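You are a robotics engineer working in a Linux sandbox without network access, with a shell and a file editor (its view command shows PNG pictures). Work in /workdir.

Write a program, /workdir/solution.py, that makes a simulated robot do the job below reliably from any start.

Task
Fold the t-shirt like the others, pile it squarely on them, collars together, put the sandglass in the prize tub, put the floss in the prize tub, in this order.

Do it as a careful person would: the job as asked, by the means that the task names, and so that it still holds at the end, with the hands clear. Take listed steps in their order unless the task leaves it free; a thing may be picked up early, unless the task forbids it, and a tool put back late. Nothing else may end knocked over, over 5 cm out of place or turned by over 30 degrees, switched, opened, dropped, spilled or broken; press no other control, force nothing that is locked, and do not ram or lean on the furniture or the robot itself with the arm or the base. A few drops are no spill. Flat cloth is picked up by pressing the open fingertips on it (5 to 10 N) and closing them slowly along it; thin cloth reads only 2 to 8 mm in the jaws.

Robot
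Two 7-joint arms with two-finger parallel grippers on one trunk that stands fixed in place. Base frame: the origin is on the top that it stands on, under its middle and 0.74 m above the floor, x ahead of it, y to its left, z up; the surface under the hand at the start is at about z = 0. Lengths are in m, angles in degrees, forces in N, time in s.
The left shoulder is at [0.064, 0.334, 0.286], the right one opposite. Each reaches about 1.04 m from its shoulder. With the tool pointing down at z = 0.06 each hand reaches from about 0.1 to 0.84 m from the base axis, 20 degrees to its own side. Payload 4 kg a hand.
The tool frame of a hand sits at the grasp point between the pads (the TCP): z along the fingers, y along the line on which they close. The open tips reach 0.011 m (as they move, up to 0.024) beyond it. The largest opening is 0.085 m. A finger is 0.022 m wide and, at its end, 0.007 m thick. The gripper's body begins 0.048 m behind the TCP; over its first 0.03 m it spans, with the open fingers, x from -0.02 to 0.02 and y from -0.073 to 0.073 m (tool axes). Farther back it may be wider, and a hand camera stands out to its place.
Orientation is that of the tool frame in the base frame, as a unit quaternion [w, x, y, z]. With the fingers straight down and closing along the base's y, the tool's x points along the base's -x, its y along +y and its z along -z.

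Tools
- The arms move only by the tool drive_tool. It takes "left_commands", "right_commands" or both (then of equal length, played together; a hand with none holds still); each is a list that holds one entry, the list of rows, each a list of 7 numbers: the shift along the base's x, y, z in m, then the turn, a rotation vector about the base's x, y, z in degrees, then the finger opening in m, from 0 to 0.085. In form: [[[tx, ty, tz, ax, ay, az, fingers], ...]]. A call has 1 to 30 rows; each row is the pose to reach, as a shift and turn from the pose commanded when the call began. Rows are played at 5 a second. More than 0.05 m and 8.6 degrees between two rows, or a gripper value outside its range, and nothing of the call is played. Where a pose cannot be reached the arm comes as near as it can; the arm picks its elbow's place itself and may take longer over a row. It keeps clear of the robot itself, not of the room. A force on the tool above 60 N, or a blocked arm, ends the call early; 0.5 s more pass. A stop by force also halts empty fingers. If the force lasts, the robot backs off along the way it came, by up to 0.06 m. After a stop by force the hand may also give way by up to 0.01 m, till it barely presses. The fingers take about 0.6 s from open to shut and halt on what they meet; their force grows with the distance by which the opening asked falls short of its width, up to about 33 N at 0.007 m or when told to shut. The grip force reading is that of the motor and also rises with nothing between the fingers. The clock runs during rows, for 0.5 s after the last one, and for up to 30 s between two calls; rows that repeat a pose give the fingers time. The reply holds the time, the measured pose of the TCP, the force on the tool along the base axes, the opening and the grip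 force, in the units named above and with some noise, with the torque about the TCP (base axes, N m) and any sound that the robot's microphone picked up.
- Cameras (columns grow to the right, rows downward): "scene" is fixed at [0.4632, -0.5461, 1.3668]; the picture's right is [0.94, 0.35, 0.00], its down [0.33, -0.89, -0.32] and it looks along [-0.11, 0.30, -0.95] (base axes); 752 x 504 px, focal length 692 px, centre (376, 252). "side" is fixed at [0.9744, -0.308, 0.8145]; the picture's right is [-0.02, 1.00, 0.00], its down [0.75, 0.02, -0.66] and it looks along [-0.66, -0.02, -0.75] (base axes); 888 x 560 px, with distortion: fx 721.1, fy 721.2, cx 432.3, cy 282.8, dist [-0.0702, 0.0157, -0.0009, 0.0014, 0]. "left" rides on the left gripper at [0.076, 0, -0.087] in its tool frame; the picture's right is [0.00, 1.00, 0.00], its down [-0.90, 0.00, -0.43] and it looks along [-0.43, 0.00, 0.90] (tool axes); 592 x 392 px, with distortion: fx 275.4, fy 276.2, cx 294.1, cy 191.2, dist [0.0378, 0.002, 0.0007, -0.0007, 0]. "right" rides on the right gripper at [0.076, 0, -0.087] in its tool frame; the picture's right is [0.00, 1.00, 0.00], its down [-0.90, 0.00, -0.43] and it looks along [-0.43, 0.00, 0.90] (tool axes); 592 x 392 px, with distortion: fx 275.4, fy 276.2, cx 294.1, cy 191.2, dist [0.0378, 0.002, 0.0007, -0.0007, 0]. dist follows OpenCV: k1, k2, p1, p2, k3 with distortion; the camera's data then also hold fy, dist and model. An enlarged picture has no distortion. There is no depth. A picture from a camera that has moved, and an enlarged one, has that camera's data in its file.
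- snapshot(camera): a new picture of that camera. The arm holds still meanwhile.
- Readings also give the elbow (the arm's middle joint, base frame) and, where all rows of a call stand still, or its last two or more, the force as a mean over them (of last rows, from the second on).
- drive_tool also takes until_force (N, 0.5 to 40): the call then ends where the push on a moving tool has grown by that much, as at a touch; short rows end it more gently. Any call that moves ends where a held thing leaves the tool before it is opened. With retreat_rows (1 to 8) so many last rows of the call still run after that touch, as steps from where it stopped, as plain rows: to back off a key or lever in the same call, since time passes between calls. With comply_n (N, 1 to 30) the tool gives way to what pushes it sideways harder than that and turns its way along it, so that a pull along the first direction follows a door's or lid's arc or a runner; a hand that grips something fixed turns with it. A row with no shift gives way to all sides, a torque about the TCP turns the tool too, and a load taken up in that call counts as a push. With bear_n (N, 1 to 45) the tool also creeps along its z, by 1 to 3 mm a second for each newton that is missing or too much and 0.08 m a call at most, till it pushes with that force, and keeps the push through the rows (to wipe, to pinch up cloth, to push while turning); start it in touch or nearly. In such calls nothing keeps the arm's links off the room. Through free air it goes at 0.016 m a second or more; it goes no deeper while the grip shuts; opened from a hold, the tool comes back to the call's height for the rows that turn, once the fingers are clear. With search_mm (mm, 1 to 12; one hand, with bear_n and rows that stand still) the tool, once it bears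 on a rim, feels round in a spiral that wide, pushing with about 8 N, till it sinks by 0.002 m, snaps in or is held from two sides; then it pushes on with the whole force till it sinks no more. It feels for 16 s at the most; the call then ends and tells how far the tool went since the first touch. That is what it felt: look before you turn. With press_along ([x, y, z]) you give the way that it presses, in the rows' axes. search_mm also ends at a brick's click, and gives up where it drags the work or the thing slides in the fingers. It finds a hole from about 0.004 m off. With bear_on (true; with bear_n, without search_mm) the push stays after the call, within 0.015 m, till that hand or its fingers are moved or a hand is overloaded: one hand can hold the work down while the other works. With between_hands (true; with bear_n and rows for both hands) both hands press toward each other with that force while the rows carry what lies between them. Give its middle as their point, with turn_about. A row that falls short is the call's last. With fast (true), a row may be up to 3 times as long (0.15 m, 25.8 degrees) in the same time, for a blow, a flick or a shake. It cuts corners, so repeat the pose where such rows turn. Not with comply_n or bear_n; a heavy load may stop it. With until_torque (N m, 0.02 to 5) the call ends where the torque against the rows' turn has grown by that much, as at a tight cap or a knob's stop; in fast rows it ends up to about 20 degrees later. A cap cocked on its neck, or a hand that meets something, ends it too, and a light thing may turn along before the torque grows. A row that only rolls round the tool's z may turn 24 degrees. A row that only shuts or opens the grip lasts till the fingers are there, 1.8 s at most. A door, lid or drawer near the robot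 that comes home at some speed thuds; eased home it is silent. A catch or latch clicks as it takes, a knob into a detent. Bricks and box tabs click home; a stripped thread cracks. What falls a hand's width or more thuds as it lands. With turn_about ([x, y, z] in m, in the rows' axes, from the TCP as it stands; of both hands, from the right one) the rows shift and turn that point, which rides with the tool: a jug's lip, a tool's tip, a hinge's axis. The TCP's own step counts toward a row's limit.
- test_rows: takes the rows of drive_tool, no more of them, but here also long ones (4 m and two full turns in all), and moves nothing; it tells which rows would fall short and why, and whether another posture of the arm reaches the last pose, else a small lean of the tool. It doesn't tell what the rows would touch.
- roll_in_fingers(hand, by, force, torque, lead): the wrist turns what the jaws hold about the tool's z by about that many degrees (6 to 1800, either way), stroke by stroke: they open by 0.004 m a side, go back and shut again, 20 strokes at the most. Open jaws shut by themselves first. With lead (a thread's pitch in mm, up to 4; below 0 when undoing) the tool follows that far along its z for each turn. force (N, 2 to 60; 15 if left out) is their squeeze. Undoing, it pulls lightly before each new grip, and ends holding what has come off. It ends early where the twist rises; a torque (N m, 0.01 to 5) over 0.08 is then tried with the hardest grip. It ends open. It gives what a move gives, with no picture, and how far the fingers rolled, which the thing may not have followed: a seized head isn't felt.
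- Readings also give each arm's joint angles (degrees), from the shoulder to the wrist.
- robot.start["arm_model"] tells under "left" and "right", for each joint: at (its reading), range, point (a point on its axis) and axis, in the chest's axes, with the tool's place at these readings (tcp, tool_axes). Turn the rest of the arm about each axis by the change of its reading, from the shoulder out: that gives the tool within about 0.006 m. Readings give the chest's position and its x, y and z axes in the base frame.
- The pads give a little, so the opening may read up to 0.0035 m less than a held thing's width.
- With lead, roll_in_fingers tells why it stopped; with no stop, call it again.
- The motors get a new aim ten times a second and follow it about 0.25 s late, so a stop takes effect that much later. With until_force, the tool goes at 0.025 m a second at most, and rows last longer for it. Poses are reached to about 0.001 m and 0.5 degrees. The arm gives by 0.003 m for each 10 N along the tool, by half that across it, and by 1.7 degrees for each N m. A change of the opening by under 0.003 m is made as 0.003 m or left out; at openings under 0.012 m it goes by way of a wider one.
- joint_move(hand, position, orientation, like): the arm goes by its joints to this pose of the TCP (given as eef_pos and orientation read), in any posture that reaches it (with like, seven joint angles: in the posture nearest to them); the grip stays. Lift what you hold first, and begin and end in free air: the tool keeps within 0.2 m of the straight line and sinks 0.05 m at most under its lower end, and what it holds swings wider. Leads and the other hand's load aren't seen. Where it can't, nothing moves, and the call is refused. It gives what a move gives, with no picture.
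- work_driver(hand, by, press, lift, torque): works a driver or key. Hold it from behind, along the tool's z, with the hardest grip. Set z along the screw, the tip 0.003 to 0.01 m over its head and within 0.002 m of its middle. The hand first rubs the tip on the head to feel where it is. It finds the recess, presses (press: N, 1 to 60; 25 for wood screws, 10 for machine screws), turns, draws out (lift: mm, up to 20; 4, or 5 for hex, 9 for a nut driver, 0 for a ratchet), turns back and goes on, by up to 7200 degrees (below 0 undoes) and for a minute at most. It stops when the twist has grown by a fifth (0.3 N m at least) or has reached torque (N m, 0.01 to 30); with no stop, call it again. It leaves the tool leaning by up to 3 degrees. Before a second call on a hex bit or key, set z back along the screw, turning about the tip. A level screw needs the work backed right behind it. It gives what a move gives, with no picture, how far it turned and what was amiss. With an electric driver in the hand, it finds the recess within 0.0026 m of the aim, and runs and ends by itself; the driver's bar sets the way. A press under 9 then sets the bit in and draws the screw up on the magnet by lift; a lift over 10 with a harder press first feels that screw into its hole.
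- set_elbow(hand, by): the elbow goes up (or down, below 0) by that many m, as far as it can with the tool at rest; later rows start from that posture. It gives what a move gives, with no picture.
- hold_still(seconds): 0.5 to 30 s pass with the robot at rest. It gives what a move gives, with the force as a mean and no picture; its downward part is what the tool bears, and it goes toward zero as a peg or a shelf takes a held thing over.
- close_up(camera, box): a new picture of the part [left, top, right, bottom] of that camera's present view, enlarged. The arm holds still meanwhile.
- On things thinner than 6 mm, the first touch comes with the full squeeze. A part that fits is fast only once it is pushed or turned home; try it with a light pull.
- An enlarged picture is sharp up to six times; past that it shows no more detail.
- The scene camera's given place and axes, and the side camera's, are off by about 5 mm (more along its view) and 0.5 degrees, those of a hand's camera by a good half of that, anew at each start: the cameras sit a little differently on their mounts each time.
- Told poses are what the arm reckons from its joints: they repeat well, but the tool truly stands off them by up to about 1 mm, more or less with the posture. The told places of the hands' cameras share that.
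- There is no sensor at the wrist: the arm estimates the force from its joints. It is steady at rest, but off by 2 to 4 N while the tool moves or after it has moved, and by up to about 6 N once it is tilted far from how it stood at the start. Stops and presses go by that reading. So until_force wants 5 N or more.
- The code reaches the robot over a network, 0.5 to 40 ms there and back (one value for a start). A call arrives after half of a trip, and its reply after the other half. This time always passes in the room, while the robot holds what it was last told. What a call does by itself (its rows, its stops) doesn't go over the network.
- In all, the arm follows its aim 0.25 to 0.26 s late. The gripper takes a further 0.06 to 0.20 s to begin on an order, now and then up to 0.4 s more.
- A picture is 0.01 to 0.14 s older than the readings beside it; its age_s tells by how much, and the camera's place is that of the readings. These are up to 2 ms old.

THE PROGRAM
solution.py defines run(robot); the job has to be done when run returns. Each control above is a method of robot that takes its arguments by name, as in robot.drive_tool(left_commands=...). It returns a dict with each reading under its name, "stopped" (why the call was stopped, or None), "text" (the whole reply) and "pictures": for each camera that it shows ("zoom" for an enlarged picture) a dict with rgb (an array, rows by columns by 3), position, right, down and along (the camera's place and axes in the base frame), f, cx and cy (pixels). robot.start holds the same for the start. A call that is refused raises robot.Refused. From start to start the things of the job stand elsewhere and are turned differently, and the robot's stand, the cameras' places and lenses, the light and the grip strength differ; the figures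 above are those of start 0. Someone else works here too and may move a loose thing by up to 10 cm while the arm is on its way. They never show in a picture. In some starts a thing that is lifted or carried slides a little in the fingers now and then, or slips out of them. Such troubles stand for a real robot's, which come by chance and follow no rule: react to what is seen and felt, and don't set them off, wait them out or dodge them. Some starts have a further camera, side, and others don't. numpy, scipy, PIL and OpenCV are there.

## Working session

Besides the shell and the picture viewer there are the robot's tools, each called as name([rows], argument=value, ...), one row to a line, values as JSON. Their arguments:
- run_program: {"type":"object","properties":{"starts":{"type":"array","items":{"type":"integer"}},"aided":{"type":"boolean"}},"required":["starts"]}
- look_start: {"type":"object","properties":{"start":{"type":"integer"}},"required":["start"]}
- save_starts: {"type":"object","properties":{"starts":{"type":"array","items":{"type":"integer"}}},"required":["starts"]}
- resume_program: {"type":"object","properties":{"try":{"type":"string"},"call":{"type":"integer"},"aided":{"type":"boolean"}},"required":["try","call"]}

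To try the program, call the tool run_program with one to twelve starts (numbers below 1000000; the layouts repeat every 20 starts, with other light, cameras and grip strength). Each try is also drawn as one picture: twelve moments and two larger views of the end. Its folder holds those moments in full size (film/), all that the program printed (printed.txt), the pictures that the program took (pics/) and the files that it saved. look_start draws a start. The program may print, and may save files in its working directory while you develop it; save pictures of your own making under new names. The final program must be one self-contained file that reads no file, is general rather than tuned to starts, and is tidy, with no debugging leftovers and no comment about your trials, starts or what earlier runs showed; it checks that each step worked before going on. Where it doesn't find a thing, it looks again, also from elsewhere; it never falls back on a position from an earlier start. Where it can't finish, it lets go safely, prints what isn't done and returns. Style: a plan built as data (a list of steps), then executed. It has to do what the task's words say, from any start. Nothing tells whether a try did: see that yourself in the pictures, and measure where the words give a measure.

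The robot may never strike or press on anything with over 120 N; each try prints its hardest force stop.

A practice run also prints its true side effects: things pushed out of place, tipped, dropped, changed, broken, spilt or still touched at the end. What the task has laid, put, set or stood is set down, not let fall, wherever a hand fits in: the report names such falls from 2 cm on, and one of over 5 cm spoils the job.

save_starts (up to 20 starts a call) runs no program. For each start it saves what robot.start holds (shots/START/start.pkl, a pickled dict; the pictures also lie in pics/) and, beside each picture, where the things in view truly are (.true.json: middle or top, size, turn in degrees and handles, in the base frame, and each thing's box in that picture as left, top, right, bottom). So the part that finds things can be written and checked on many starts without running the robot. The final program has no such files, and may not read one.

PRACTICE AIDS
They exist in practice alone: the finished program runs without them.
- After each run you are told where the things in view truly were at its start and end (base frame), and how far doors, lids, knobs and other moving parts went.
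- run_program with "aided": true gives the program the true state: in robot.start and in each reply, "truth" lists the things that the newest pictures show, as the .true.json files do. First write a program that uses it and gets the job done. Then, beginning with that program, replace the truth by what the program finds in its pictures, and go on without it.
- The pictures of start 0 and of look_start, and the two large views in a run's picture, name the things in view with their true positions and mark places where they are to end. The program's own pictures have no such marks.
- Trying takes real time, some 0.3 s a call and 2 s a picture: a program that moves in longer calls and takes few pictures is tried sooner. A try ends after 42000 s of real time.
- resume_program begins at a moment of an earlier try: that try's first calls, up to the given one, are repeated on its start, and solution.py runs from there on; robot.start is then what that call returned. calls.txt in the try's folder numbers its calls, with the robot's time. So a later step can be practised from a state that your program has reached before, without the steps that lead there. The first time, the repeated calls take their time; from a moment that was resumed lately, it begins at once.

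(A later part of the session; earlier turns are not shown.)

```bash
cd /workdir && cat dev/job.py
```

```text
# ---------------------------------------------------------------- handling cloth

HOVER = 0.16            # the height at which empty hands come over their work
SWEEP = 0.035           # how far the fingers smooth an edge that they have laid down
CAMERAS_APART = {"left": 270.0, "right": 90.0}      # yaws that let the hands work side by side
SIGNS = {"tub": (green, 0.002), "sandglass": (purple, 0.00012), "floss": (blue, 0.00012)}    # colour, least area
PLACES = np.array(list(itertools.product(np.arange(0.14, 0.72, 0.015), np.arange(-0.39, 0.4, 0.015))))


@dataclass
class Prize:
    """A small thing: how high it stands, and where it goes in the tub, from the tub's middle."""
    height: float
    spot: tuple
    neighbour: str


PRIZES = {"sandglass": Prize(0.07, (0.026, 0.017), "floss"), "floss": Prize(0.042, (0.02, 0.008), "sandglass")}
FLOOR, RIM = 0.006, 0.037       # the heights of the tub's and the tray's floors, and of the tub's rim


@dataclass
class Sling:
    """Cloth in one or two hands: a frame between them, and each hand's offset and yaw in that frame."""
    frame: Frame
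    offset: dict
    yaw: dict

    @staticmethod
    def of(grips, frame):
        return Sling(frame, {hand: frame.local(grip.xy) for hand, grip in grips.items()},
                     {hand: grip.yaw - frame.angle for hand, grip in grips.items()})

    def path(self, *stops, z=ON_CLOTH):
        """The legs through some stops (frame, height, outward lean, longest step); a repeated stop is a pause."""
        now, legs = np.r_[self.frame.origin, z, self.frame.angle, 0.0], []
        for frame, z, lean, step in stops:
            goal = np.r_[frame.origin, z, frame.angle, lean]
            count = math.ceil(max(norm((goal - now)[:3]) / step, abs(goal[3] - now[3]) / 12, 1))
            for p in np.linspace(now, goal, count + 1)[1:]:
                legs.append({hand: easy(hand, at(Frame(p[:2], p[3]).world(offset), p[2]), p[3] + self.yaw[hand], lean=p[4])
                             for hand, offset in self.offset.items()})
            now = goal
        return legs

    def laying(self, centre, target, depth, z=ON_CLOTH):
        """The legs that hang cloth up over its centre and draw it down until the hands stand at the target."""
        start, first = self.frame, target.ahead(depth + 0.045)
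        lift = Frame(start.origin + 0.3 * (centre - start.origin), start.angle)
        high = Frame((centre + first.origin) / 2, start.angle + 0.4 * (target.angle - start.angle))
        hanging, down = (first, depth + 0.05, 0, 0.05), (target, 0.031, 0, 0.04)
        return self.path((lift, max(z, 0.17), 0, 0.06), (high, depth + 0.055, 0, 0.07), hanging, hanging, hanging,
                         (target.ahead(0.06), 0.072, 0, 0.06), down, down, z=z)


@dataclass
class Lay:
    """A way to lay the shirt: with these pinches, so that the start frame between them becomes the target."""
    cost: float
    grips: dict
    start: Frame
    target: Frame


def pair_frame(grips, left_side=1):
    """The frame between two hands' pinches that has the left hand on the given side of its x."""
    left, right = (grips[hand].xy for hand in HANDS)
    return Frame((left + right) / 2, 90 + wrap(heading(left - right) - 90) - 90 * left_side)


def grip_effort(grips):
    """How awkward it is to reach two pinches; with the arms well crossed it cannot be done."""
    points = {hand: grip.xy for hand, grip in grips.items()}
    crossing = max(points["right"][1] - points["left"][1], 0)
    return effort(TABLE, [(2.0, ON_CLOTH, points)]) + 0.6 * crossing if crossing < 0.11 else np.inf


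def laying_stations(held, depth):
    return [(0.5, 0.03, held), (1.3, depth + 0.05, {hand: np.add(xy, (depth + 0.04, 0)) for hand, xy in held.items()})]


def drape(span, depth, width):
    """The room that hanging cloth takes when it is drawn down onto the table."""
    return mirrored([(-0.02, span / 2 + 0.03), (0.7 * depth, width / 2), (depth, min(0.12, width / 2))])


class Job:
    """The robot's knowledge of the table and the skills that the plan's steps call."""

    def __init__(self, robot):
        self.arms = Arms(robot)
        self.eyes = Eyes(robot, self.arms)
        self.room = self.edge = self.pile = self.shirt = None
        self.places = {}

    # ---- the table

    def survey(self):
        """Finds the things on the table and the free room between them."""
        for x, spread in ((0.49, 0.22), (0.4, 0.2), (0.56, 0.32)):
            pictures = self.eyes.look_with_both(x, spread)
            rgb, seen = top_view(pictures)
            edge = far_edge(rgb, seen)
            seen &= painted(rectangle(0.1, edge + 0.05, -0.7, 0.7))
            things = {name: blobs(colour(rgb) & seen, least) for name, (colour, least) in SIGNS.items()}
            piles = [mask for mask, _ in folded_shirts(rgb, seen)]
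            if all(things.values()) and (piles or self.pile):
                break
        else:
            raise Trouble("not everything on the table can be found")
        self.places.update({name: points_of(found[0]).mean(0) for name, found in things.items()})
        if piles:
            leftmost = max((points_of(mask).mean(0) for mask in piles), key=lambda xy: xy[1])
            if self.pile is None or 0.04 < norm(leftmost - self.pile.frame.origin) < 0.15:
                self.measure_pile(leftmost)
        loose = blobs(orange(rgb) & seen & ~self.pile.zone(0.05), 0.004)
        self.places["shirt"] = points_of(loose[0]).mean(0) if loose else None
        taken = (self.pile.zone(0.015) | things["tub"][0] | grown(things["sandglass"][0] | things["floss"][0], 0.03)
                 | painted(rectangle(0.0, 0.07, -0.75, 0.75)))
        for hand in HANDS:
            taken |= painted(SHOULDER[hand][:2] + 0.06 * toward(np.arange(0, 360, 30)))
        self.room, self.edge = distance_to(taken) - distance_to(~taken), edge

    def clearance(self, points, overhang=0.0):
        """How far points are from the things on the table and from its far edge."""
        return np.minimum(sample(self.room, points), self.edge + 0.015 + overhang - points[..., 0])

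    def measure_pile(self, xy):
        """Measures the pile from straight above; the first time a fingertip also feels how high it is."""
        for height in (0.5, 0.6, 0.55, 0.62):
            picture = self.eyes.look(xy, height, ["left"])
            found = folded_shirts(*top_view([picture], 0.05))
            if found:
                mask, tooth = min(found, key=lambda shirt: norm(points_of(shirt[0]).mean(0) - xy))
                xy = points_of(mask).mean(0)
                if norm(xy - picture["position"][:2]) < 0.06:
                    break
        if not found:
            raise Trouble("the pile is not in view")
        top, eye = self.pile.top if self.pile else self.feel_height("left", xy), picture["position"]
        outline, mark = (eye[:2] + (points - eye[:2]) * (eye[2] - top) / (eye[2] - 0.05)
                         for points in (contour_of(mask), points_of(tooth)))
        frame, length, width = enclosing_box(outline)
        frame.angle = wrap(frame.angle + 180 * (frame.local(mark).mean(0)[0] < 0))
        self.pile = Pile(frame, length, width, top)

    def feel_height(self, hand, xy):
        above = easy(hand, at(xy, 0.135), 180.0, 0.0)
        if not (self.arms.travel({hand: above}) and self.touch_down(hand, 0.035, 0.003)):
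            raise Trouble("the pile's height cannot be felt")
        top = self.arms.position(hand)[2] - TIP
        self.arms.move({hand: above}, fast=True)
        return top

    def see_cloth(self, z=0.005):
        """Looks at the loose shirt, from further places as long as it is not wholly in view."""
        xy, pictures = self.places["shirt"], []
        for _ in range(4):
            xy = np.clip(xy, (0.28, -0.45), (0.6, 0.45))
            pictures.append(self.eyes.look(xy, 0.63))
            rgb, seen = top_view(pictures, z)
            found = blobs(orange(rgb) & seen & ~self.pile.zone(0.01), 0.01)
            found = [blob for blob in found if area_of(blob & ~self.pile.zone(0.06)) > 0.003]
            if not found:
                raise Spoiled("the shirt is not where it was left")
            cloth = Cloth(found[0])
            cut = cloth.contour[sample(distance_to(~seen), cloth.contour) < 0.004]
            if not len(cut):
                break
            xy = (cut[np.argmax(norm(cut - xy))] + cloth.centre) / 2
        self.places["shirt"] = (cloth.points.min(0) + cloth.points.max(0)) / 2
        return cloth

    def find_places(self, footprint, stations, angles, overhang=0.0):
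        """For each angle the frame in which a footprint has room and the stations are easy to reach, with its cost."""
        points = np.vstack([outline_points(footprint, 0.03), inner_points(footprint, 0.05)])
        for angle in angles:
            room = self.clearance(Frame(PLACES[:, None], angle).world(points), overhang).min(1)
            cost = 2 * np.maximum(0.025 - room, 0) + 0.15 * np.maximum(0.08 - room, 0) + 5e-5 * abs(wrap(angle, 90))
            likely = np.argsort(cost)[:400]
            cost = cost[likely] + effort(Frame(PLACES[likely], angle), stations)
            yield cost.min(), Frame(PLACES[likely[np.argmin(cost)]], angle)

    def has_room(self, grips):
        return self.clearance(np.array([grip.xy for grip in grips])).min() > 0.025

    # ---- taking cloth up and laying it down

    def ready_for(self, grips, legs, level=0.0):
        """Brings the hands over their pinches; tells if these and the path after them are in reach."""
        above, down = ({hand: grip.pose(hand, level + z) for hand, grip in grips.items()} for z in (HOVER, ON_CLOTH))
        return self.arms.travel({hand: rest_pose(hand) for hand in HANDS} | above) and self.arms.reaches(down, *legs)

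    def pinch(self, grips, level=0.0):
        """Presses the open fingertips on the cloth and closes them slowly along it."""
        z = level + ON_CLOTH
        self.arms.move(*({hand: grip.pose(hand, height) for hand, grip in grips.items()} for height in (z + 0.03, z)),
                       fast=True)
        closing = [{hand: grip.pose(hand, z, share) + np.r_[0.0006, 0.0006, np.zeros(5)] * (-1) ** k
                    for hand, grip in grips.items()} for k, share in enumerate((0.75, 0.5, 0.3, 0.0, 0.0))]
        self.arms.move({hand: aim() for hand in grips} | {"rows": 2}, *closing, bear_n=7)
        self.arms.laden.update({hand: True for hand in grips})
        if len(self.holders()) < len(grips):
            self.release(grips)
            raise Trouble("the fingers missed the cloth")

    def holders(self):
        return [hand for hand in HANDS if self.arms.laden[hand] and self.arms.opening(hand) > 0.0012]

    def release(self, hands, opening=0.03, sweep=(0.0, 0.0), rise=0.0):
        """Opens the hands and lifts them; a sweep before that smooths a pinched edge out."""
        ends = {hand: self.arms.pose[hand][:3] + at(sweep, rise) for hand in hands}
        clear = {hand: easy(hand, end + (0.12 - rise) * UP, self.arms.pose[hand][3]) for hand, end in ends.items()}
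        swept = [{hand: aim(end) for hand, end in ends.items()} | {"step": 0.015 + rise / 2}] if any(sweep) else []
        self.arms.move({hand: aim(grip=opening) for hand in hands}, *swept, clear, fast=True)
        self.arms.laden.update({hand: False for hand in hands})

    def carry(self, legs):
        """Moves held cloth; if that fails, what is still held is laid down in the open."""
        hands = self.holders()
        if not self.arms.move(*legs, fast=True) or self.holders() != hands:
            self.lay_aside()
            raise Spoiled("the shirt slipped or the arms were held up")

    def lay_aside(self):
        keeper = self.holders()[:1]
        free = [hand for hand in HANDS if self.arms.laden[hand] and hand not in keeper]
        if free:
            self.release(free)
            self.arms.travel({hand: rest_pose(hand) for hand in free})
        for hand in keeper:
            pose = self.arms.pose[hand].copy()
            for _, target in sorted(self.strand_places(hand), key=lambda place: place[0]):
                sling = Sling.of({hand: Grip(pose[:2], pose[3])}, Frame(pose[:2], target.angle))
                legs = sling.laying(pose[:2], target, 0.49, pose[2])
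                if self.arms.reaches(*legs) and self.arms.move(*legs, fast=True):
                    self.release(keeper)
                    return

    def lay(self, cloth, options, depth):
        """Lays the shirt in the easiest of some ways that is in reach; gives where the hands let go."""
        for option in sorted((option for option in options if option.cost < np.inf), key=lambda option: option.cost)[:10]:
            start, target = option.start, option.target
            ends = {hand: target.world(start.local(grip.xy)) for hand, grip in option.grips.items()}
            grips = {hand: replace(grip, yaw=best_yaw(hand, grip.yaw, [(grip.xy, 0), (ends[hand], target.angle - start.angle)]))
                     for hand, grip in option.grips.items()}
            legs = Sling.of(grips, start).laying(cloth.centre, target, depth)
            if self.ready_for(grips, legs):
                self.pinch(grips)
                self.carry(legs)
                by_edge = any(grip.tilt for grip in grips.values())
                self.release(grips, 0.024 if by_edge else 0.04, -SWEEP * by_edge * toward(target.angle))
                self.places["shirt"] = target.world((depth / 2 - 0.02, 0.0))
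                return list(ends.values())
        return None

    # ---- spreading

    def strand_places(self, hand):
        stations = laying_stations({hand: (0.0, 0.0)}, 0.49) + [(0.5, 0.03, {hand: (0, 0), OTHER[hand]: (0.46, 0)})]
        return self.find_places(drape(0.02, 0.5, 0.2), stations, -90 * SIDE[hand] + np.arange(-70, 71, 10))

    def lay_by_tip(self, cloth, away_from):
        """Hangs the shirt from its farthest tip and draws it out; the end that trails is then a true corner."""
        tips, options = cloth.contour[::3], []
        for hand in HANDS:
            merit = (norm(tips - away_from) - 2 * np.maximum(0.05 - self.clearance(tips), 0)
                     - 3 * strain(hand, at(tips, ON_CLOTH)) - 0.01 * np.abs(tips[:, 1] - SHOULDER[hand][1]))
            grip = cloth.tip_grip(tips[np.argmax(merit)])
            places = sorted(self.strand_places(hand), key=lambda place: place[0])[:4]
            options += [Lay(0.3 * cost - merit.max(), {hand: grip},
                            Frame(grip.xy, target.angle + wrap(grip.yaw - target.angle)), target) for cost, target in places]
        return self.lay(cloth, options, 0.49)

    def lay_by_corners(self, cloth, corners):
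        """Hangs the shirt from two of its tips and draws it down toward the robot."""
        grips = [cloth.tip_grip(corner) for corner in corners]
        if not self.has_room(grips):
            return None
        span = norm(grips[0].xy - grips[1].xy)
        stations = laying_stations({hand: (0.0, SIDE[hand] * span / 2) for hand in HANDS}, 0.33)
< truncated lines 283-332 >
...  whole = cloth.match(BODY, SHIRT)
            flat = whole.cover > 0.985 and whole.stray < 0.012 and cloth.hem_error(whole.frame) < 0.016
            if (flat and not self.face_up(cloth, whole.frame) and abs(whole.frame.angle) < 50
                    and effort(whole.frame, FOLD_STATIONS) < 0.12):
                if cloth.sleeves_show(whole.frame) or not patience:
                    self.shirt = whole.frame
                    return
                patience, flat = patience - 1, False
            for how, lay, handle in self.next_lays(cloth, whole, flat, [cloth.tip_near(end) for end in ends], done):
                ends = lay(cloth, handle)
                if ends:
                    done.append(how)
                    break
            else:
                raise Trouble("no way to lay the shirt is in reach")
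        raise Trouble("the shirt does not come to lie flat")

    def next_lays(self, cloth, whole, flat, ends, done):
        """The lays that suit the cloth's shape, the most advanced first: (name, skill, what it takes hold of)."""
        shapes = [whole] + [cloth.match(outline, outline)
                            for outline in (LAID_BY_SLEEVES, LAID_ASKEW, LAID_ASKEW * (1, -1)) if 0.45 < whole.cover < 0.9]
        hem = min((shape.frame for shape in shapes[:2]), key=cloth.hem_error)
        if (cloth.hem_error(hem) < 0.03 and whole.cover > 0.62 and done[-4:] != ["hem"] * 4
                and (flat or done[-1] != "hem" or abs(hem.angle) > 50 and done[-2] != "hem")):
            yield "hem", self.lay_by_hem, hem
        best = max(shapes, key=lambda shape: shape.fit)
        if best.fit > 0.68 and done[-1] != "tip" and done[-2:] != ["sleeves"] * 2:
            yield "sleeves", self.lay_by_corners, [cloth.tip_near(tip) for tip in best.frame.world(SLEEVE_TIPS)]
        if done[-1] == "ends":
            trailing = cloth.contour[np.argmax(np.abs((cloth.contour - ends[0]) @ leftward(ends[1] - ends[0])))]
            partner = ends[int(norm(trailing - ends[1]) > norm(trailing - ends[0]) + 0.08)]
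            yield "trailing", self.lay_by_corners, [partner, cloth.tip_near(trailing, 0.03)]
        anchor = ends[0] if done[-1] == "tip" else cloth.centre
        farthest = cloth.contour[np.argmax(norm(cloth.contour - anchor))]
        if done[-1] == "tip" and norm(farthest - anchor) > 0.43:
            yield "ends", self.lay_by_corners, [anchor, farthest]
        yield "tip", self.lay_by_tip, anchor

    # ---- folding

    def see_shirt(self, core, whole, z, least_cover=0.93, most_stray=0.04):
        """Looks at the shirt, which must have the given outline, and updates its frame."""
        cloth = self.see_cloth(z)
        match = cloth.match(core, whole, self.shirt.angle + np.arange(-24, 25, 6))
        if match.cover < least_cover or match.stray > most_stray:
            raise Spoiled("the shirt has not the shape that it should have by now")
        self.shirt = match.frame
        return cloth

    def fold_over(self, starts, ends, yaws, inward, end_height):
        """Lays an edge over from the start points to the end points, in the shirt's frame, with the cloth hanging plumb."""
        inward, grips, legs = self.shirt.angle + inward, {}, []
        for hand, xy in starts.items():
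            xy = self.shirt.world(xy)
            grips[hand] = edge_grip(xy, inward, within_wrist(hand, xy, self.shirt.angle + yaws[hand]))
        ways = {hand: self.shirt.world(xy) - BITE * toward(inward) - grips[hand].xy for hand, xy in ends.items()}
        count = 2 * max(3, round(max(map(norm, ways.values())) / 0.05))
        for share in np.linspace(0, 1, count + 1)[np.r_[1:count + 1, count]]:
            low, rise = ON_CLOTH + (end_height - ON_CLOTH) * share, 0.88 * min(share, 1 - share)
            legs.append({hand: easy(hand, at(grip.xy + ways[hand] * share, low + rise * norm(ways[hand])), grip.yaw)
                         for hand, grip in grips.items()})
        if not self.ready_for(grips, legs):
            raise Spoiled("the fold is out of reach")
        self.pinch(grips)
        self.carry(legs)
        self.release(grips, 0.024, SWEEP * toward(inward))

    def fold_side(self, side, done):
        """Folds one side with its sleeve onto the back; the sides that are done lie folded already."""
        cloth = self.see_shirt(folded(BODY, done), folded(SHIRT, done), 0.005)
        local = self.shirt.local(cloth.contour)
        sleeve = local[(local[:, 0] > 0.3) & (local[:, 0] < 0.33)]
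        tip = sleeve[np.argmax(sleeve @ (0.1, side))]
        near, far = HANDS if side < 0 else HANDS[::-1]
        starts = {near: (0.018, cloth.extent(self.shirt, 1, side, (0.01, 0.035))), far: tip - (0.0, 0.004 * side)}
        crease = cloth.edge(self.shirt, side, 0.02, 0.16) - side * FLAP
        ends = {hand: (a, 2 * crease - b) for hand, (a, b) in starts.items()}
        self.fold_over(starts, ends, {near: 180, far: 180}, -90 * side, 0.036)

    def fold_half(self):
        """Folds the collar end over onto the hem, which brings the front of the shirt on top."""
        strip = folded(BODY, (-1, 1))
        cloth = self.see_shirt(strip, strip, 0.01)
        lines = {hand: SIDE[hand] * HAND_SPREAD for hand in HANDS}
        starts = {hand: (cloth.extent(self.shirt, 0, 1, (b, b + 0.01 * SIDE[hand])), b) for hand, b in lines.items()}
        ends = {hand: (cloth.extent(self.shirt, 0, -1, (b - 0.01, b + 0.01)) - 0.01, b) for hand, b in lines.items()}
        self.fold_over(starts, ends, CAMERAS_APART, 180, 0.038)
        self.places["shirt"] = self.shirt.world((0.1, 0.0))

    def pile_up(self):
        """Lifts the folded shirt by its collar end and draws it down onto the pile, fold first."""
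        self.measure_pile(self.pile.frame.origin)
        cloth = self.see_shirt(PACKET, PACKET, 0.015, 0.9, 0.06)
        frame, grips = self.shirt, {}
        self.check_neat(cloth, frame.ahead(0.106))
        near = {hand: cloth.extent(frame, 0, -1, SIDE[hand] * HAND_SPREAD + np.array([-0.01, 0.01])) for hand in HANDS}
        shoulders = frame.local(points_of(cloth.print)).mean(0)[0] - PRINT_TO_SHOULDER
        depth = max(shoulders, *near.values()) + 0.036
        if depth > min(near.values()) + 0.06:
            raise Spoiled("the collar does not lie on the hem")
        for hand, a in near.items():
            grips[hand] = edge_grip(frame.world((a, SIDE[hand] * HAND_SPREAD)), frame.angle,
                                    frame.angle + CAMERAS_APART[hand], depth - a)
        start, end, top = frame.ahead(depth), self.pile.frame.ahead(depth - 0.128), self.pile.top
        over, down = (end.ahead(0.225), top + 0.275, 0, 0.05), (end, top + 0.037, 25, 0.03)
        legs = Sling.of(grips, start).path(
            (start.ahead(0.045), 0.13, 0, 0.05), (start.ahead(0.155), 0.25, 0, 0.05),
            (start.ahead(0.165), top + 0.275, 0, 0.05), over, over, over,
            (end.ahead(0.215), top + 0.216, 0, 0.03), (end.ahead(0.06), top + 0.086, 15, 0.03), down, down)
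        if not self.ready_for(grips, legs):
            raise Trouble("the way to the pile is out of reach")
        self.pinch(grips)
        self.carry(legs)
        self.release(HANDS, 0.03, -0.02 * toward(end.angle), 0.1)
        self.check_pile()

    def check_pile(self):
        picture = self.eyes.look(self.pile.frame.origin, 0.52, ["left"])
        rgb, seen = top_view([picture], self.pile.top + 0.012)
        found = blobs(orange(rgb) & seen & self.pile.zone(0.15), 0.015)
        if not found:
            raise Spoiled("the pile is not in view")
        self.check_neat(Cloth(found[0]), self.pile.frame)

    def check_neat(self, cloth, frame):
        """Makes sure that cloth is a smooth folded shirt of the pile's size, square about a frame's origin."""
        if area_of(cloth.print) < 0.0043:
            raise Spoiled("the front of the folded shirt is not smooth")
        outline, mark = frame.local(cloth.contour), frame.local(points_of(cloth.print)).mean(0)
        size = np.array([self.pile.length, self.pile.width]) + 0.01
        if (np.abs(outline) > size / 2 + 0.021).any() or (np.abs(mark - (0.038, 0.0)) > (0.024, 0.02)).any():
            raise Spoiled("the folded shirt does not lie square")
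        edges = {side: cloth.edge(frame, side, -0.08, 0.08) for side in (1, -1)}
        if edges[1] - edges[-1] > size[1] + 0.02 or any((side * (outline[:, 1] - b)).max() > 0.014 for side, b in edges.items()):
            raise Spoiled("something sticks out of the folded shirt")

    # ---- the prizes

    def sign_of(self, name, picture, z, near):
        """The points of a thing's colour in a picture, taken at the height z, or None."""
        rgb, seen = top_view([picture], z)
        colour, least = SIGNS[name]
        found = blobs(colour(rgb) & seen & (distance_to(painted(near + rectangle(0, RES, 0, RES))) < 0.2), least / 2)
        if not found:
            return None
        close = grown(found[0], 0.055)
        return np.vstack([points_of(blob) for blob in found if (blob & close).any()])

    def find(self, name, z, hand="right"):
        """Brings the camera straight over a thing; gives its box, with the picture."""
        for attempt in range(6):
            picture = self.eyes.look(self.places[name], z + 0.26, [hand])
            points = self.sign_of(name, picture, z, self.places[name])
            if points is None:
                self.survey()
                continue
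            frame, length, width = enclosing_box(points)
            off, self.places[name] = norm(frame.origin - self.places[name]), frame.origin
            if off < 0.015:
                return frame, length, width, picture
        raise Trouble(f"the {name} cannot be found")

    def still_at(self, name, hand, z, frame, length, width):
        """Whether a thing, seen from where the hand is now, still lies in its box."""
        points = self.sign_of(name, self.eyes.picture(hand, NEAR_BOX), z, frame.origin)
        if points is None:
            return False
        inside = (np.abs(frame.local(points)) < (length / 2 + 0.008, width / 2 + 0.008)).all(1)
        return inside.mean() > (0.9 if name == "tub" else 0.4)

    def touch_down(self, hand, z, step):
        """Lowers a hand to a height or until it meets something; tells if it met something."""
        self.arms.move({hand: aim(at(self.arms.pose[hand], z)), "step": step}, until_force=6)
        return bool(self.arms.last["stopped"])

    def grasp(self, name, hand):
        """Takes a prize across its narrow side; gives its height and the height of the TCP over its foot."""
        prize = PRIZES[name]
        frame, length, width, picture = self.find(name, FLOOR + prize.height, hand)
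        slim = length > 1.45 * width
        standing = slim == (name == "floss")
        height = prize.height if standing else 0.022
        if not standing:
            frame, length, width = enclosing_box(self.sign_of(name, picture, height, frame.origin))
        neighbour = self.sign_of(prize.neighbour, picture, RIM, frame.origin)
        way = frame.angle if slim or not standing or neighbour is None else heading(neighbour.mean(0) - frame.origin)
        level = FLOOR + max(height - 0.01, 0.024)
        hover = easy(hand, at(frame.origin, FLOOR + height + 0.06), best_yaw(hand, way, [(frame.origin, 0)]), OPEN)
        if not self.arms.travel({hand: hover}):
            raise Trouble(f"the hand does not get to the {name}")
        if not self.still_at(name, hand, FLOOR + height, frame, length, width):
            raise Trouble(f"the {name} has moved")
        self.arms.move({hand: aim(at(frame.origin, FLOOR + height + 0.035), grip=min(width + 0.026, OPEN))})
        if self.touch_down(hand, level, 0.005) and self.arms.position(hand)[2] > level + 0.008:
            self.release([hand], OPEN)
            raise Trouble(f"the fingers met something on their way to the {name}")
        shut = max(width - 0.012, 0.0)
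        self.arms.move({hand: aim(grip=shut), "rows": 2})
        self.arms.laden[hand] = True
        if self.arms.opening(hand) < shut + 0.003:
            self.release([hand], width + 0.026)
            raise Trouble(f"the fingers missed the {name}")
        return self.arms.position(hand)[2] - FLOOR

    def check_held(self, name, hand):
        if self.arms.opening(hand) < self.arms.pose[hand][6] + 0.003:
            self.release([hand], 0.05)
            raise Trouble(f"the {name} slipped from the fingers")

    def in_tub(self, name, tub, picture):
        points = self.sign_of(name, picture, RIM, tub.origin)
        return points is not None and (np.abs(tub.local(points.mean(0))) < (0.052, 0.048)).all()

    def spot_in_tub(self, name, tub, picture):
        """The prize's spot in that quarter of the tub which is farthest from the other prize."""
        prize = PRIZES[name]
        spots = tub.world(np.array(list(itertools.product((1, -1), repeat=2))) * prize.spot)
        if not self.in_tub(prize.neighbour, tub, picture):
            return spots[np.argmin(spots[:, 0])]
        other = self.sign_of(prize.neighbour, picture, RIM, tub.origin)
        return spots[np.argmax(norm(spots[:, None] - other).min(1))]

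    def put_in_tub(self, name):
        """Sets a prize down in the tub and makes sure that it is there."""
        hand = "right"
        tub, length, width, picture = self.find("tub", RIM, hand)
        if self.in_tub(name, tub, picture):
            return
        spot = tub.local(self.spot_in_tub(name, tub, picture))
        hang = self.grasp(name, hand)
        high = RIM + PRIZES["sandglass"].height + hang
        self.arms.move({hand: aim(at(self.arms.pose[hand], high))})
        for _ in range(3):
            self.check_held(name, hand)
            xy = tub.world(spot)
            self.arms.move({hand: easy(hand, at(xy, high), best_yaw(hand, tub.angle, [(xy, 0)]))})
            self.check_held(name, hand)
            if self.still_at("tub", hand, RIM, tub, length, width):
                break
            moved, length, width, _ = self.find("tub", RIM, hand)
            tub = Frame(moved.origin, tub.angle + wrap(moved.angle - tub.angle, 180))
        self.arms.move({hand: aim(at(self.arms.pose[hand], RIM + hang + 0.015))})
        self.check_held(name, hand)
        self.touch_down(hand, FLOOR + hang - 0.005, 0.003)
        self.release([hand], self.arms.opening(hand) + 0.012)
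        self.places[name] = tub.world(spot)
        tub, _, _, picture = self.find("tub", RIM, hand)
        if not self.in_tub(name, tub, picture):
            raise Trouble(f"the {name} is not in the tub")

    def stand_clear(self):
        """Lets go of whatever is held, low over the table, and takes the hands away."""
        for hand in HANDS:
            if self.arms.laden[hand]:
                self.touch_down(hand, 0.035, 0.005)
                self.release([hand], 0.05)
        self.arms.travel({hand: rest_pose(hand) for hand in HANDS})
```

```bash
cd /workdir && cat dev/plan.py dev/trace.py dev/full.sh; ls dev
```

```text
# ---------------------------------------------------------------- the plan

@dataclass
class Step:
    what: str
    skill: object
    arguments: tuple = ()
    tries: int = 4


PLAN = [
    Step("spread the t-shirt face down", Job.spread, tries=8),
    Step("fold in its right side", Job.fold_side, (-1, ())),
    Step("fold in its left side", Job.fold_side, (1, (-1,))),
    Step("fold it in half", Job.fold_half),
    Step("lay it on the pile", Job.pile_up),
    Step("put the sandglass in the prize tub", Job.put_in_tub, ("sandglass",), tries=6),
    Step("put the floss in the prize tub", Job.put_in_tub, ("floss",), tries=6),
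]


def run(robot):
    """Works through the plan; a step that fails is tried again, and a spoiled shirt starts the plan anew."""
    job, index, failures = Job(robot), 0, [0] * len(PLAN)
    while index < len(PLAN):
        step = PLAN[index]
        try:
            step.skill(job, *step.arguments)
            index += 1
        except (Trouble, robot.Refused) as trouble:
            print(f"{step.what}: {trouble}")
            failures[index] += 1
            job.stand_clear()
            if failures[index] >= step.tries:
                print("Not done:", "; ".join(rest.what for rest in PLAN[index:]))
                return
            if isinstance(trouble, Spoiled):
                index = 0
    job.stand_clear()

def _wrap(cls,name,pre=False):
    f=getattr(cls,name)
    def g(self,*a,**k):
        arms=getattr(self,'arms',self)
        short=lambda v: np.round(v,3).tolist() if isinstance(v,np.ndarray) and v.size<9 else ({x:short(y) for x,y in v.items()} if isinstance(v,dict) else ([short(x) for x in v] if isinstance(v,(list,tuple)) else (round(float(v),3) if isinstance(v,float) else ((short(v.origin),short(float(v.angle))) if isinstance(v,Frame) else ((short(v.frame),short(v.cover),short(v.stray)) if isinstance(v,Match) else (short(v.xy),short(float(v.yaw))) if isinstance(v,Grip) else (v if isinstance(v,(str,int,bool)) or v is None else type(v).__name__))))))
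        if pre: LOG('>>',name,short(a))
        r=f(self,*a,**k)
        if isinstance(arms,Arms): P('  <'+name+' '+str(short(r))[:150],arms.last)
        else: LOG('  <'+name,short(r))
        return r
    setattr(cls,name,g)
for n in 'survey measure_pile lay_by_tip lay_by_corners lay_by_hem pinch fold_side fold_half fold_over pile_up check_pile lay_aside take_off_pile put_in_tub grasp find stand_clear'.split(): _wrap(Job,n,True)
for n in 'carry release touch_down still_at feel_height ready_for'.split(): _wrap(Job,n)
for n in 'repose'.split(): _wrap(Arms,n,True)
_wrap(Cloth,'match')
_re=Arms.raise_elbow
def _raise(self,hand):
    a=self.last; _re(self,hand)
    if self.last is not a: LOG('  elbow',hand,a[hand+'_joint angles'],a['clock'],'->',self.last[hand+'_joint angles'],self.last['clock'])
Arms.raise_elbow=_raise
_mv=Arms.move
def _move(self,*a,**k):
    r=_mv(self,*a,**k)
    if not r: LOG('  SHORT',self.last['stopped'],[l for l in self.last.get('text','').split('\n') if 'short' in l or 'reach' in l])
    return r
Arms.move=_move
_mp=Job.measure_pile
def _m(self,xy):
    _mp(self,xy); LOG('  pile',self.pile)
Job.measure_pile=_m
_pic=Eyes.picture
_N=[0]
def _p(self,hand,box=CLEAR_BOX):
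    r=_pic(self,hand,box); _N[0]+=1; LOG('  pic',_N[0],hand,np.round(r['position'],3)); return r
Eyes.picture=_p
_print=print
def print(*a): LOG('!!',*a); _print(*a)

CAP=450
_see=Job.see_cloth
def _s(self,z=0.005):
    if self.arms.last['clock']>CAP+80*(z>0.005):
        for step in PLAN: step.tries=0
        raise Trouble('time cap')
    return _see(self,z)
Job.see_cloth=_s
_vd=Arms.verdict
def _v(self,*legs):
    t=_vd(self,*legs)
    if 'fall short' in t: LOG('  UNREACH' if len(legs)>1 else '  travel',t[:330].replace('\n',' '))
    return t
Arms.verdict=_v
_cn=Job.check_neat
def _c(self,cloth,frame):
    o=frame.local(cloth.contour); T=frame.local(points_of(cloth.print)).mean(0) if cloth.print.any() else np.zeros(2)
    LOG('  neat a %.3f %.3f b %.3f %.3f edges %.3f %.3f tooth %.4f %.3f %.3f'%(o[:,0].min(),o[:,0].max(),o[:,1].min(),o[:,1].max(),cloth.edge(frame,-1,-0.08,0.08),cloth.edge(frame,1,-0.08,0.08),area_of(cloth.print),*T))
    return _cn(self,cloth,frame)
Job.check_neat=_c
_la=Sling.laying
def _l(self,centre,target,depth,z=ON_CLOTH):
    LOG('  laying',np.round(self.frame.origin,3),round(self.frame.angle),'->',np.round(target.origin,3),round(target.angle),{h:(np.round(self.offset[h],3).tolist(),round(self.yaw[h])) for h in self.offset})
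    return _la(self,centre,target,depth,z)
Sling.laying=_l
_nl=Job.next_lays
def _n(self,cloth,whole,flat,ends,done):
    LOG('  state cover %.3f stray %.3f hem %.3f flat %s up %s'%(whole.cover,whole.stray,cloth.hem_error(whole.frame),flat,self.face_up(cloth,whole.frame)))
    for x in _nl(self,cloth,whole,flat,ends,done):
        LOG('>> try',x[0]); yield x
Job.next_lays=_n
_rel=Job.release
def _rl(self,hands,*a,**k):
    LOG('  held',[self.arms.opening(h) for h in hands]); return _rel(self,hands,*a,**k)
Job.release=_rl
#!/bin/bash
cd /workdir; cat dev/base.py dev/see.py dev/shirt.py dev/job.py dev/dbg.py dev/trace.py dev/plan.py "$@" > solution.py; python3 -c "import solution"
base.py
brief.py
cls.py
col.py
dbg.py
e1.py
e2.py
e3.py
e4.py
e5.py
e6.py
e7.py
e8.py
e9.py
ecommon.py
full.sh
job.py
kin.py
mk.sh
mock.py
mont.py
multi.py
only_prizes.py
ov.py
piles.py
pk.py
plan.py
probe.py
see.py
shirt.py
states.py
t1.py
trace.py
vis.py
```

```bash
cd /workdir && sed -n 278,340p dev/job.py; cat dev/dbg.py dev/brief.py dev/multi.py dev/piles.py
```

```text
        grips = [cloth.tip_grip(corner) for corner in corners]
        if not self.has_room(grips):
            return None
        span = norm(grips[0].xy - grips[1].xy)
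        stations = laying_stations({hand: (0.0, SIDE[hand] * span / 2) for hand in HANDS}, 0.33)
        stations.append((0.7, 0.03, {hand: (0.29, SIDE[hand] * 0.15) for hand in HANDS}))
        places = sorted(self.find_places(drape(span, 0.33, 0.38), stations, range(-50, 51, 10)), key=lambda place: place[0])
        orders = [dict(zip(hands, grips)) for hands in itertools.permutations(HANDS)]
        return self.lay(cloth, [Lay(cost + grip_effort(taken), taken, pair_frame(taken), target)
                                for taken in orders for cost, target in places[:4]], 0.33)

    def lay_by_hem(self, cloth, frame):
        """Lays the shirt from its hem's corners: ready to fold, or else turned a quarter toward that."""
        grips = cloth.hem_grips(frame)
        if not self.has_room(grips):
            return None
        half, options = norm(grips[0].xy - grips[1].xy) / 2, []
        face_down, other = (dict(zip(hands, grips[::-1 if self.face_up(cloth, frame) else 1]))
                            for hands in itertools.permutations(HANDS))
        for taken, side, final in ((face_down, 1, True), (other, 1, False), (other, -1, False)):
            held = {hand: (BITE, side * SIDE[hand] * half) for hand in HANDS}
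            stations = laying_stations(held, 0.42)
            if final:
                places = self.find_places(SHIRT, stations + FOLD_STATIONS, range(-40, 41, 5))
            else:
                stations.append((1.0, 0.03, {hand: held[OTHER[hand]] for hand in HANDS}))
                places = self.find_places(SHIRT, stations, np.array([0, 10, 170, 180]) - 90 * side, 0.06)
            options += [Lay(cost + grip_effort(taken) + 0.15 * (not final), taken, pair_frame(taken, side), target.ahead(BITE))
                        for cost, target in sorted(places, key=lambda place: place[0])[:4]]
        return self.lay(cloth, options, 0.42)

    @staticmethod
    def face_up(cloth, frame):
        chest = painted(frame.world(rectangle(0.17, 0.27, -0.08, 0.08)))
        return area_of(cloth.print & chest) > 0.0005

    def take_off_pile(self):
        """Takes a badly piled shirt back onto the table."""
        grips = {"left": Grip(self.pile.frame.origin, 180.0)}
        if not self.ready_for(grips, [], self.pile.top):
            raise Trouble("the shirt on the pile is out of reach")
        self.pinch(grips, self.pile.top + 0.006)
        self.arms.move({"left": easy("left", at(self.pile.frame.origin, 0.4), 180.0), "step": 0.04}, fast=True)
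        self.lay_aside()
        raise Trouble("the shirt had to be taken off the pile")

    def spread(self):
        """Unfolds the shirt corner by corner until it lies flat and face down with its hem toward the robot."""
        self.survey()
        if self.places["shirt"] is None:
            self.take_off_pile()
        done, ends, patience = [None], [], 2
        for _ in range(24):
            cloth = self.see_cloth()
            whole = cloth.match(BODY, SHIRT)
            flat = whole.cover > 0.985 and whole.stray < 0.012 and cloth.hem_error(whole.frame) < 0.016
            if (flat and not self.face_up(cloth, whole.frame) and abs(whole.frame.angle) < 50
                    and effort(whole.frame, FOLD_STATIONS) < 0.12):
                if cloth.sleeves_show(whole.frame) or not patience:
                    self.shirt = whole.frame
                    return
                patience, flat = patience - 1, False
            for how, lay, handle in self.next_lays(cloth, whole, flat, [cloth.tip_near(end) for end in ends], done):

import os, json, time
T0 = time.time()
START=int(os.getcwd().split('start')[-1].split('_')[0]) if 'start' in os.getcwd() else -1
RUN=int(os.path.basename(os.getcwd())[:3]) if 'start' in os.getcwd() else -1
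def truth(r,name):
    for t in r.get('truth',[]):
        if t['name']==name and 'centre' in t: return t
def LOG(*a):
    with open('log.txt','a') as f: f.write(' '.join(map(str,a))+'\n')
def P(m,r,tr=False):
    s=truth(r,'orange t-shirt')
    LOG(m,'real',round(time.time()-T0),'clk',r.get('clock'),r['stopped'],*[(h[0],r.get(h+'_eef_pos'),r.get(h+'_ft_force'),r.get(h+'_opening'),[round(j) for j in r[h+'_joint angles']]) for h in HANDS if h+'_opening' in r],
      (s.get('own_corners'),s.get('neck'),s.get('lies_open'),s.get('top_z')) if s and tr else '')
import sys,re
for d in sys.argv[1:]:
    print('==',d); out=[]; clk=0; folding=False
    for l in open(d+'/log.txt'):
        m=re.search(r'clk ([\d.]+)',l)
        if m: clk=float(m.group(1))
        if l.startswith('  pic'): out.append('p'+l.split()[1])
        elif l.startswith('  <match') and folding:
            v=re.findall(r'-?[\d.]+',l); out.append('[%s %s]'%(v[3],v[4]))
        elif l.startswith('  state'):
            v=l.split(); out.append('[%s %s h%s%s%s]'%(v[2],v[4],v[6],' FLAT'*(v[8]=='True'),' UP'*(v[10]=='True')))
        elif l.startswith('>> try'): out.append(l.split()[2].upper()+'@%d'%clk)
        elif l.startswith('>> survey'): folding=False
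        elif re.match(r'>> (fold_side|fold_half|pile_up|put_in|lay_aside|take_off)',l): out.append(l.split()[1].upper()+'@%d'%clk); folding=True
        elif l.startswith('!!'): out.append('!!'+l.split(':')[-1].strip()[:30]+'\n')
        elif l.startswith('>> repose'): out.append('r')
        elif l.startswith('  SHORT'): out.append('s')
        elif l.startswith('  UNREACH'): out.append('U')
        elif l.startswith('  travel'): out.append('t')
        elif l.startswith('  neat'): out.append('{'+l[7:-1]+'}')
        elif l.startswith('  elbow'): out.append('e')
    print(' '.join(out),'END@%d'%clk)
# usage: multi.py COLS WIDTH RUN:START:pic[,pic..] ...   top view centred on the camera
import sys,glob; sys.path.insert(0,'/workdir/dev')
from ov import *
ims=[]
R=float(sys.argv[3])
for a in sys.argv[4:]:
    run,st,ps=a.split(':'); fs=sorted(glob.glob(f'/workdir/runs/{int(run):03d}_start{st}/pics/*zoom.png'))
    ns=[]
    for p in ps.split(','):
        ns+=list(range(int(p.split('-')[0]),int(p.split('-')[1])+1)) if '-' in p else [int(p)]
    for n in ns:
        c=load(fs[n-1]); x,y=c['position'][:2]
        o=ov(fs[n-1],x-R,x+R,y-R,y+R,0.005,R/350); cv2.putText(o,f'{st} p{n}',(10,60),0,1.5,(0,0,255),3); ims.append(o)
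mont(ims,'/workdir/v/m.png',int(sys.argv[1]),int(sys.argv[2]))
# usage: piles.py RUNDIR... : packet before the carry, and the pile after it
import sys,glob,re; sys.path.insert(0,'/workdir/dev')
from ov import *
ims=[]
for d in sys.argv[1:]:
    fs=sorted(glob.glob(d+'/pics/*zoom.png')); L=open(d+'/log.txt').read().split('\n')
    idx=[i for i,l in enumerate(L) if l.startswith('>> check_pile')]
    if not idx: continue
    i=idx[-1]
    after=next(int(l.split()[1]) for l in L[i:] if l.startswith('  pic'))
    before=after-1
    for n,z in ((before,0.015),(after,0.065)):
        c=load(fs[n-1]); x,y=c['position'][:2]
        o=ov(fs[n-1],x-0.16,x+0.16,y-0.16,y+0.16,z,0.0008); ims.append(o)
mont(ims[0::2]+ims[1::2],'/workdir/v/m.png',len(ims)//2,400)
```

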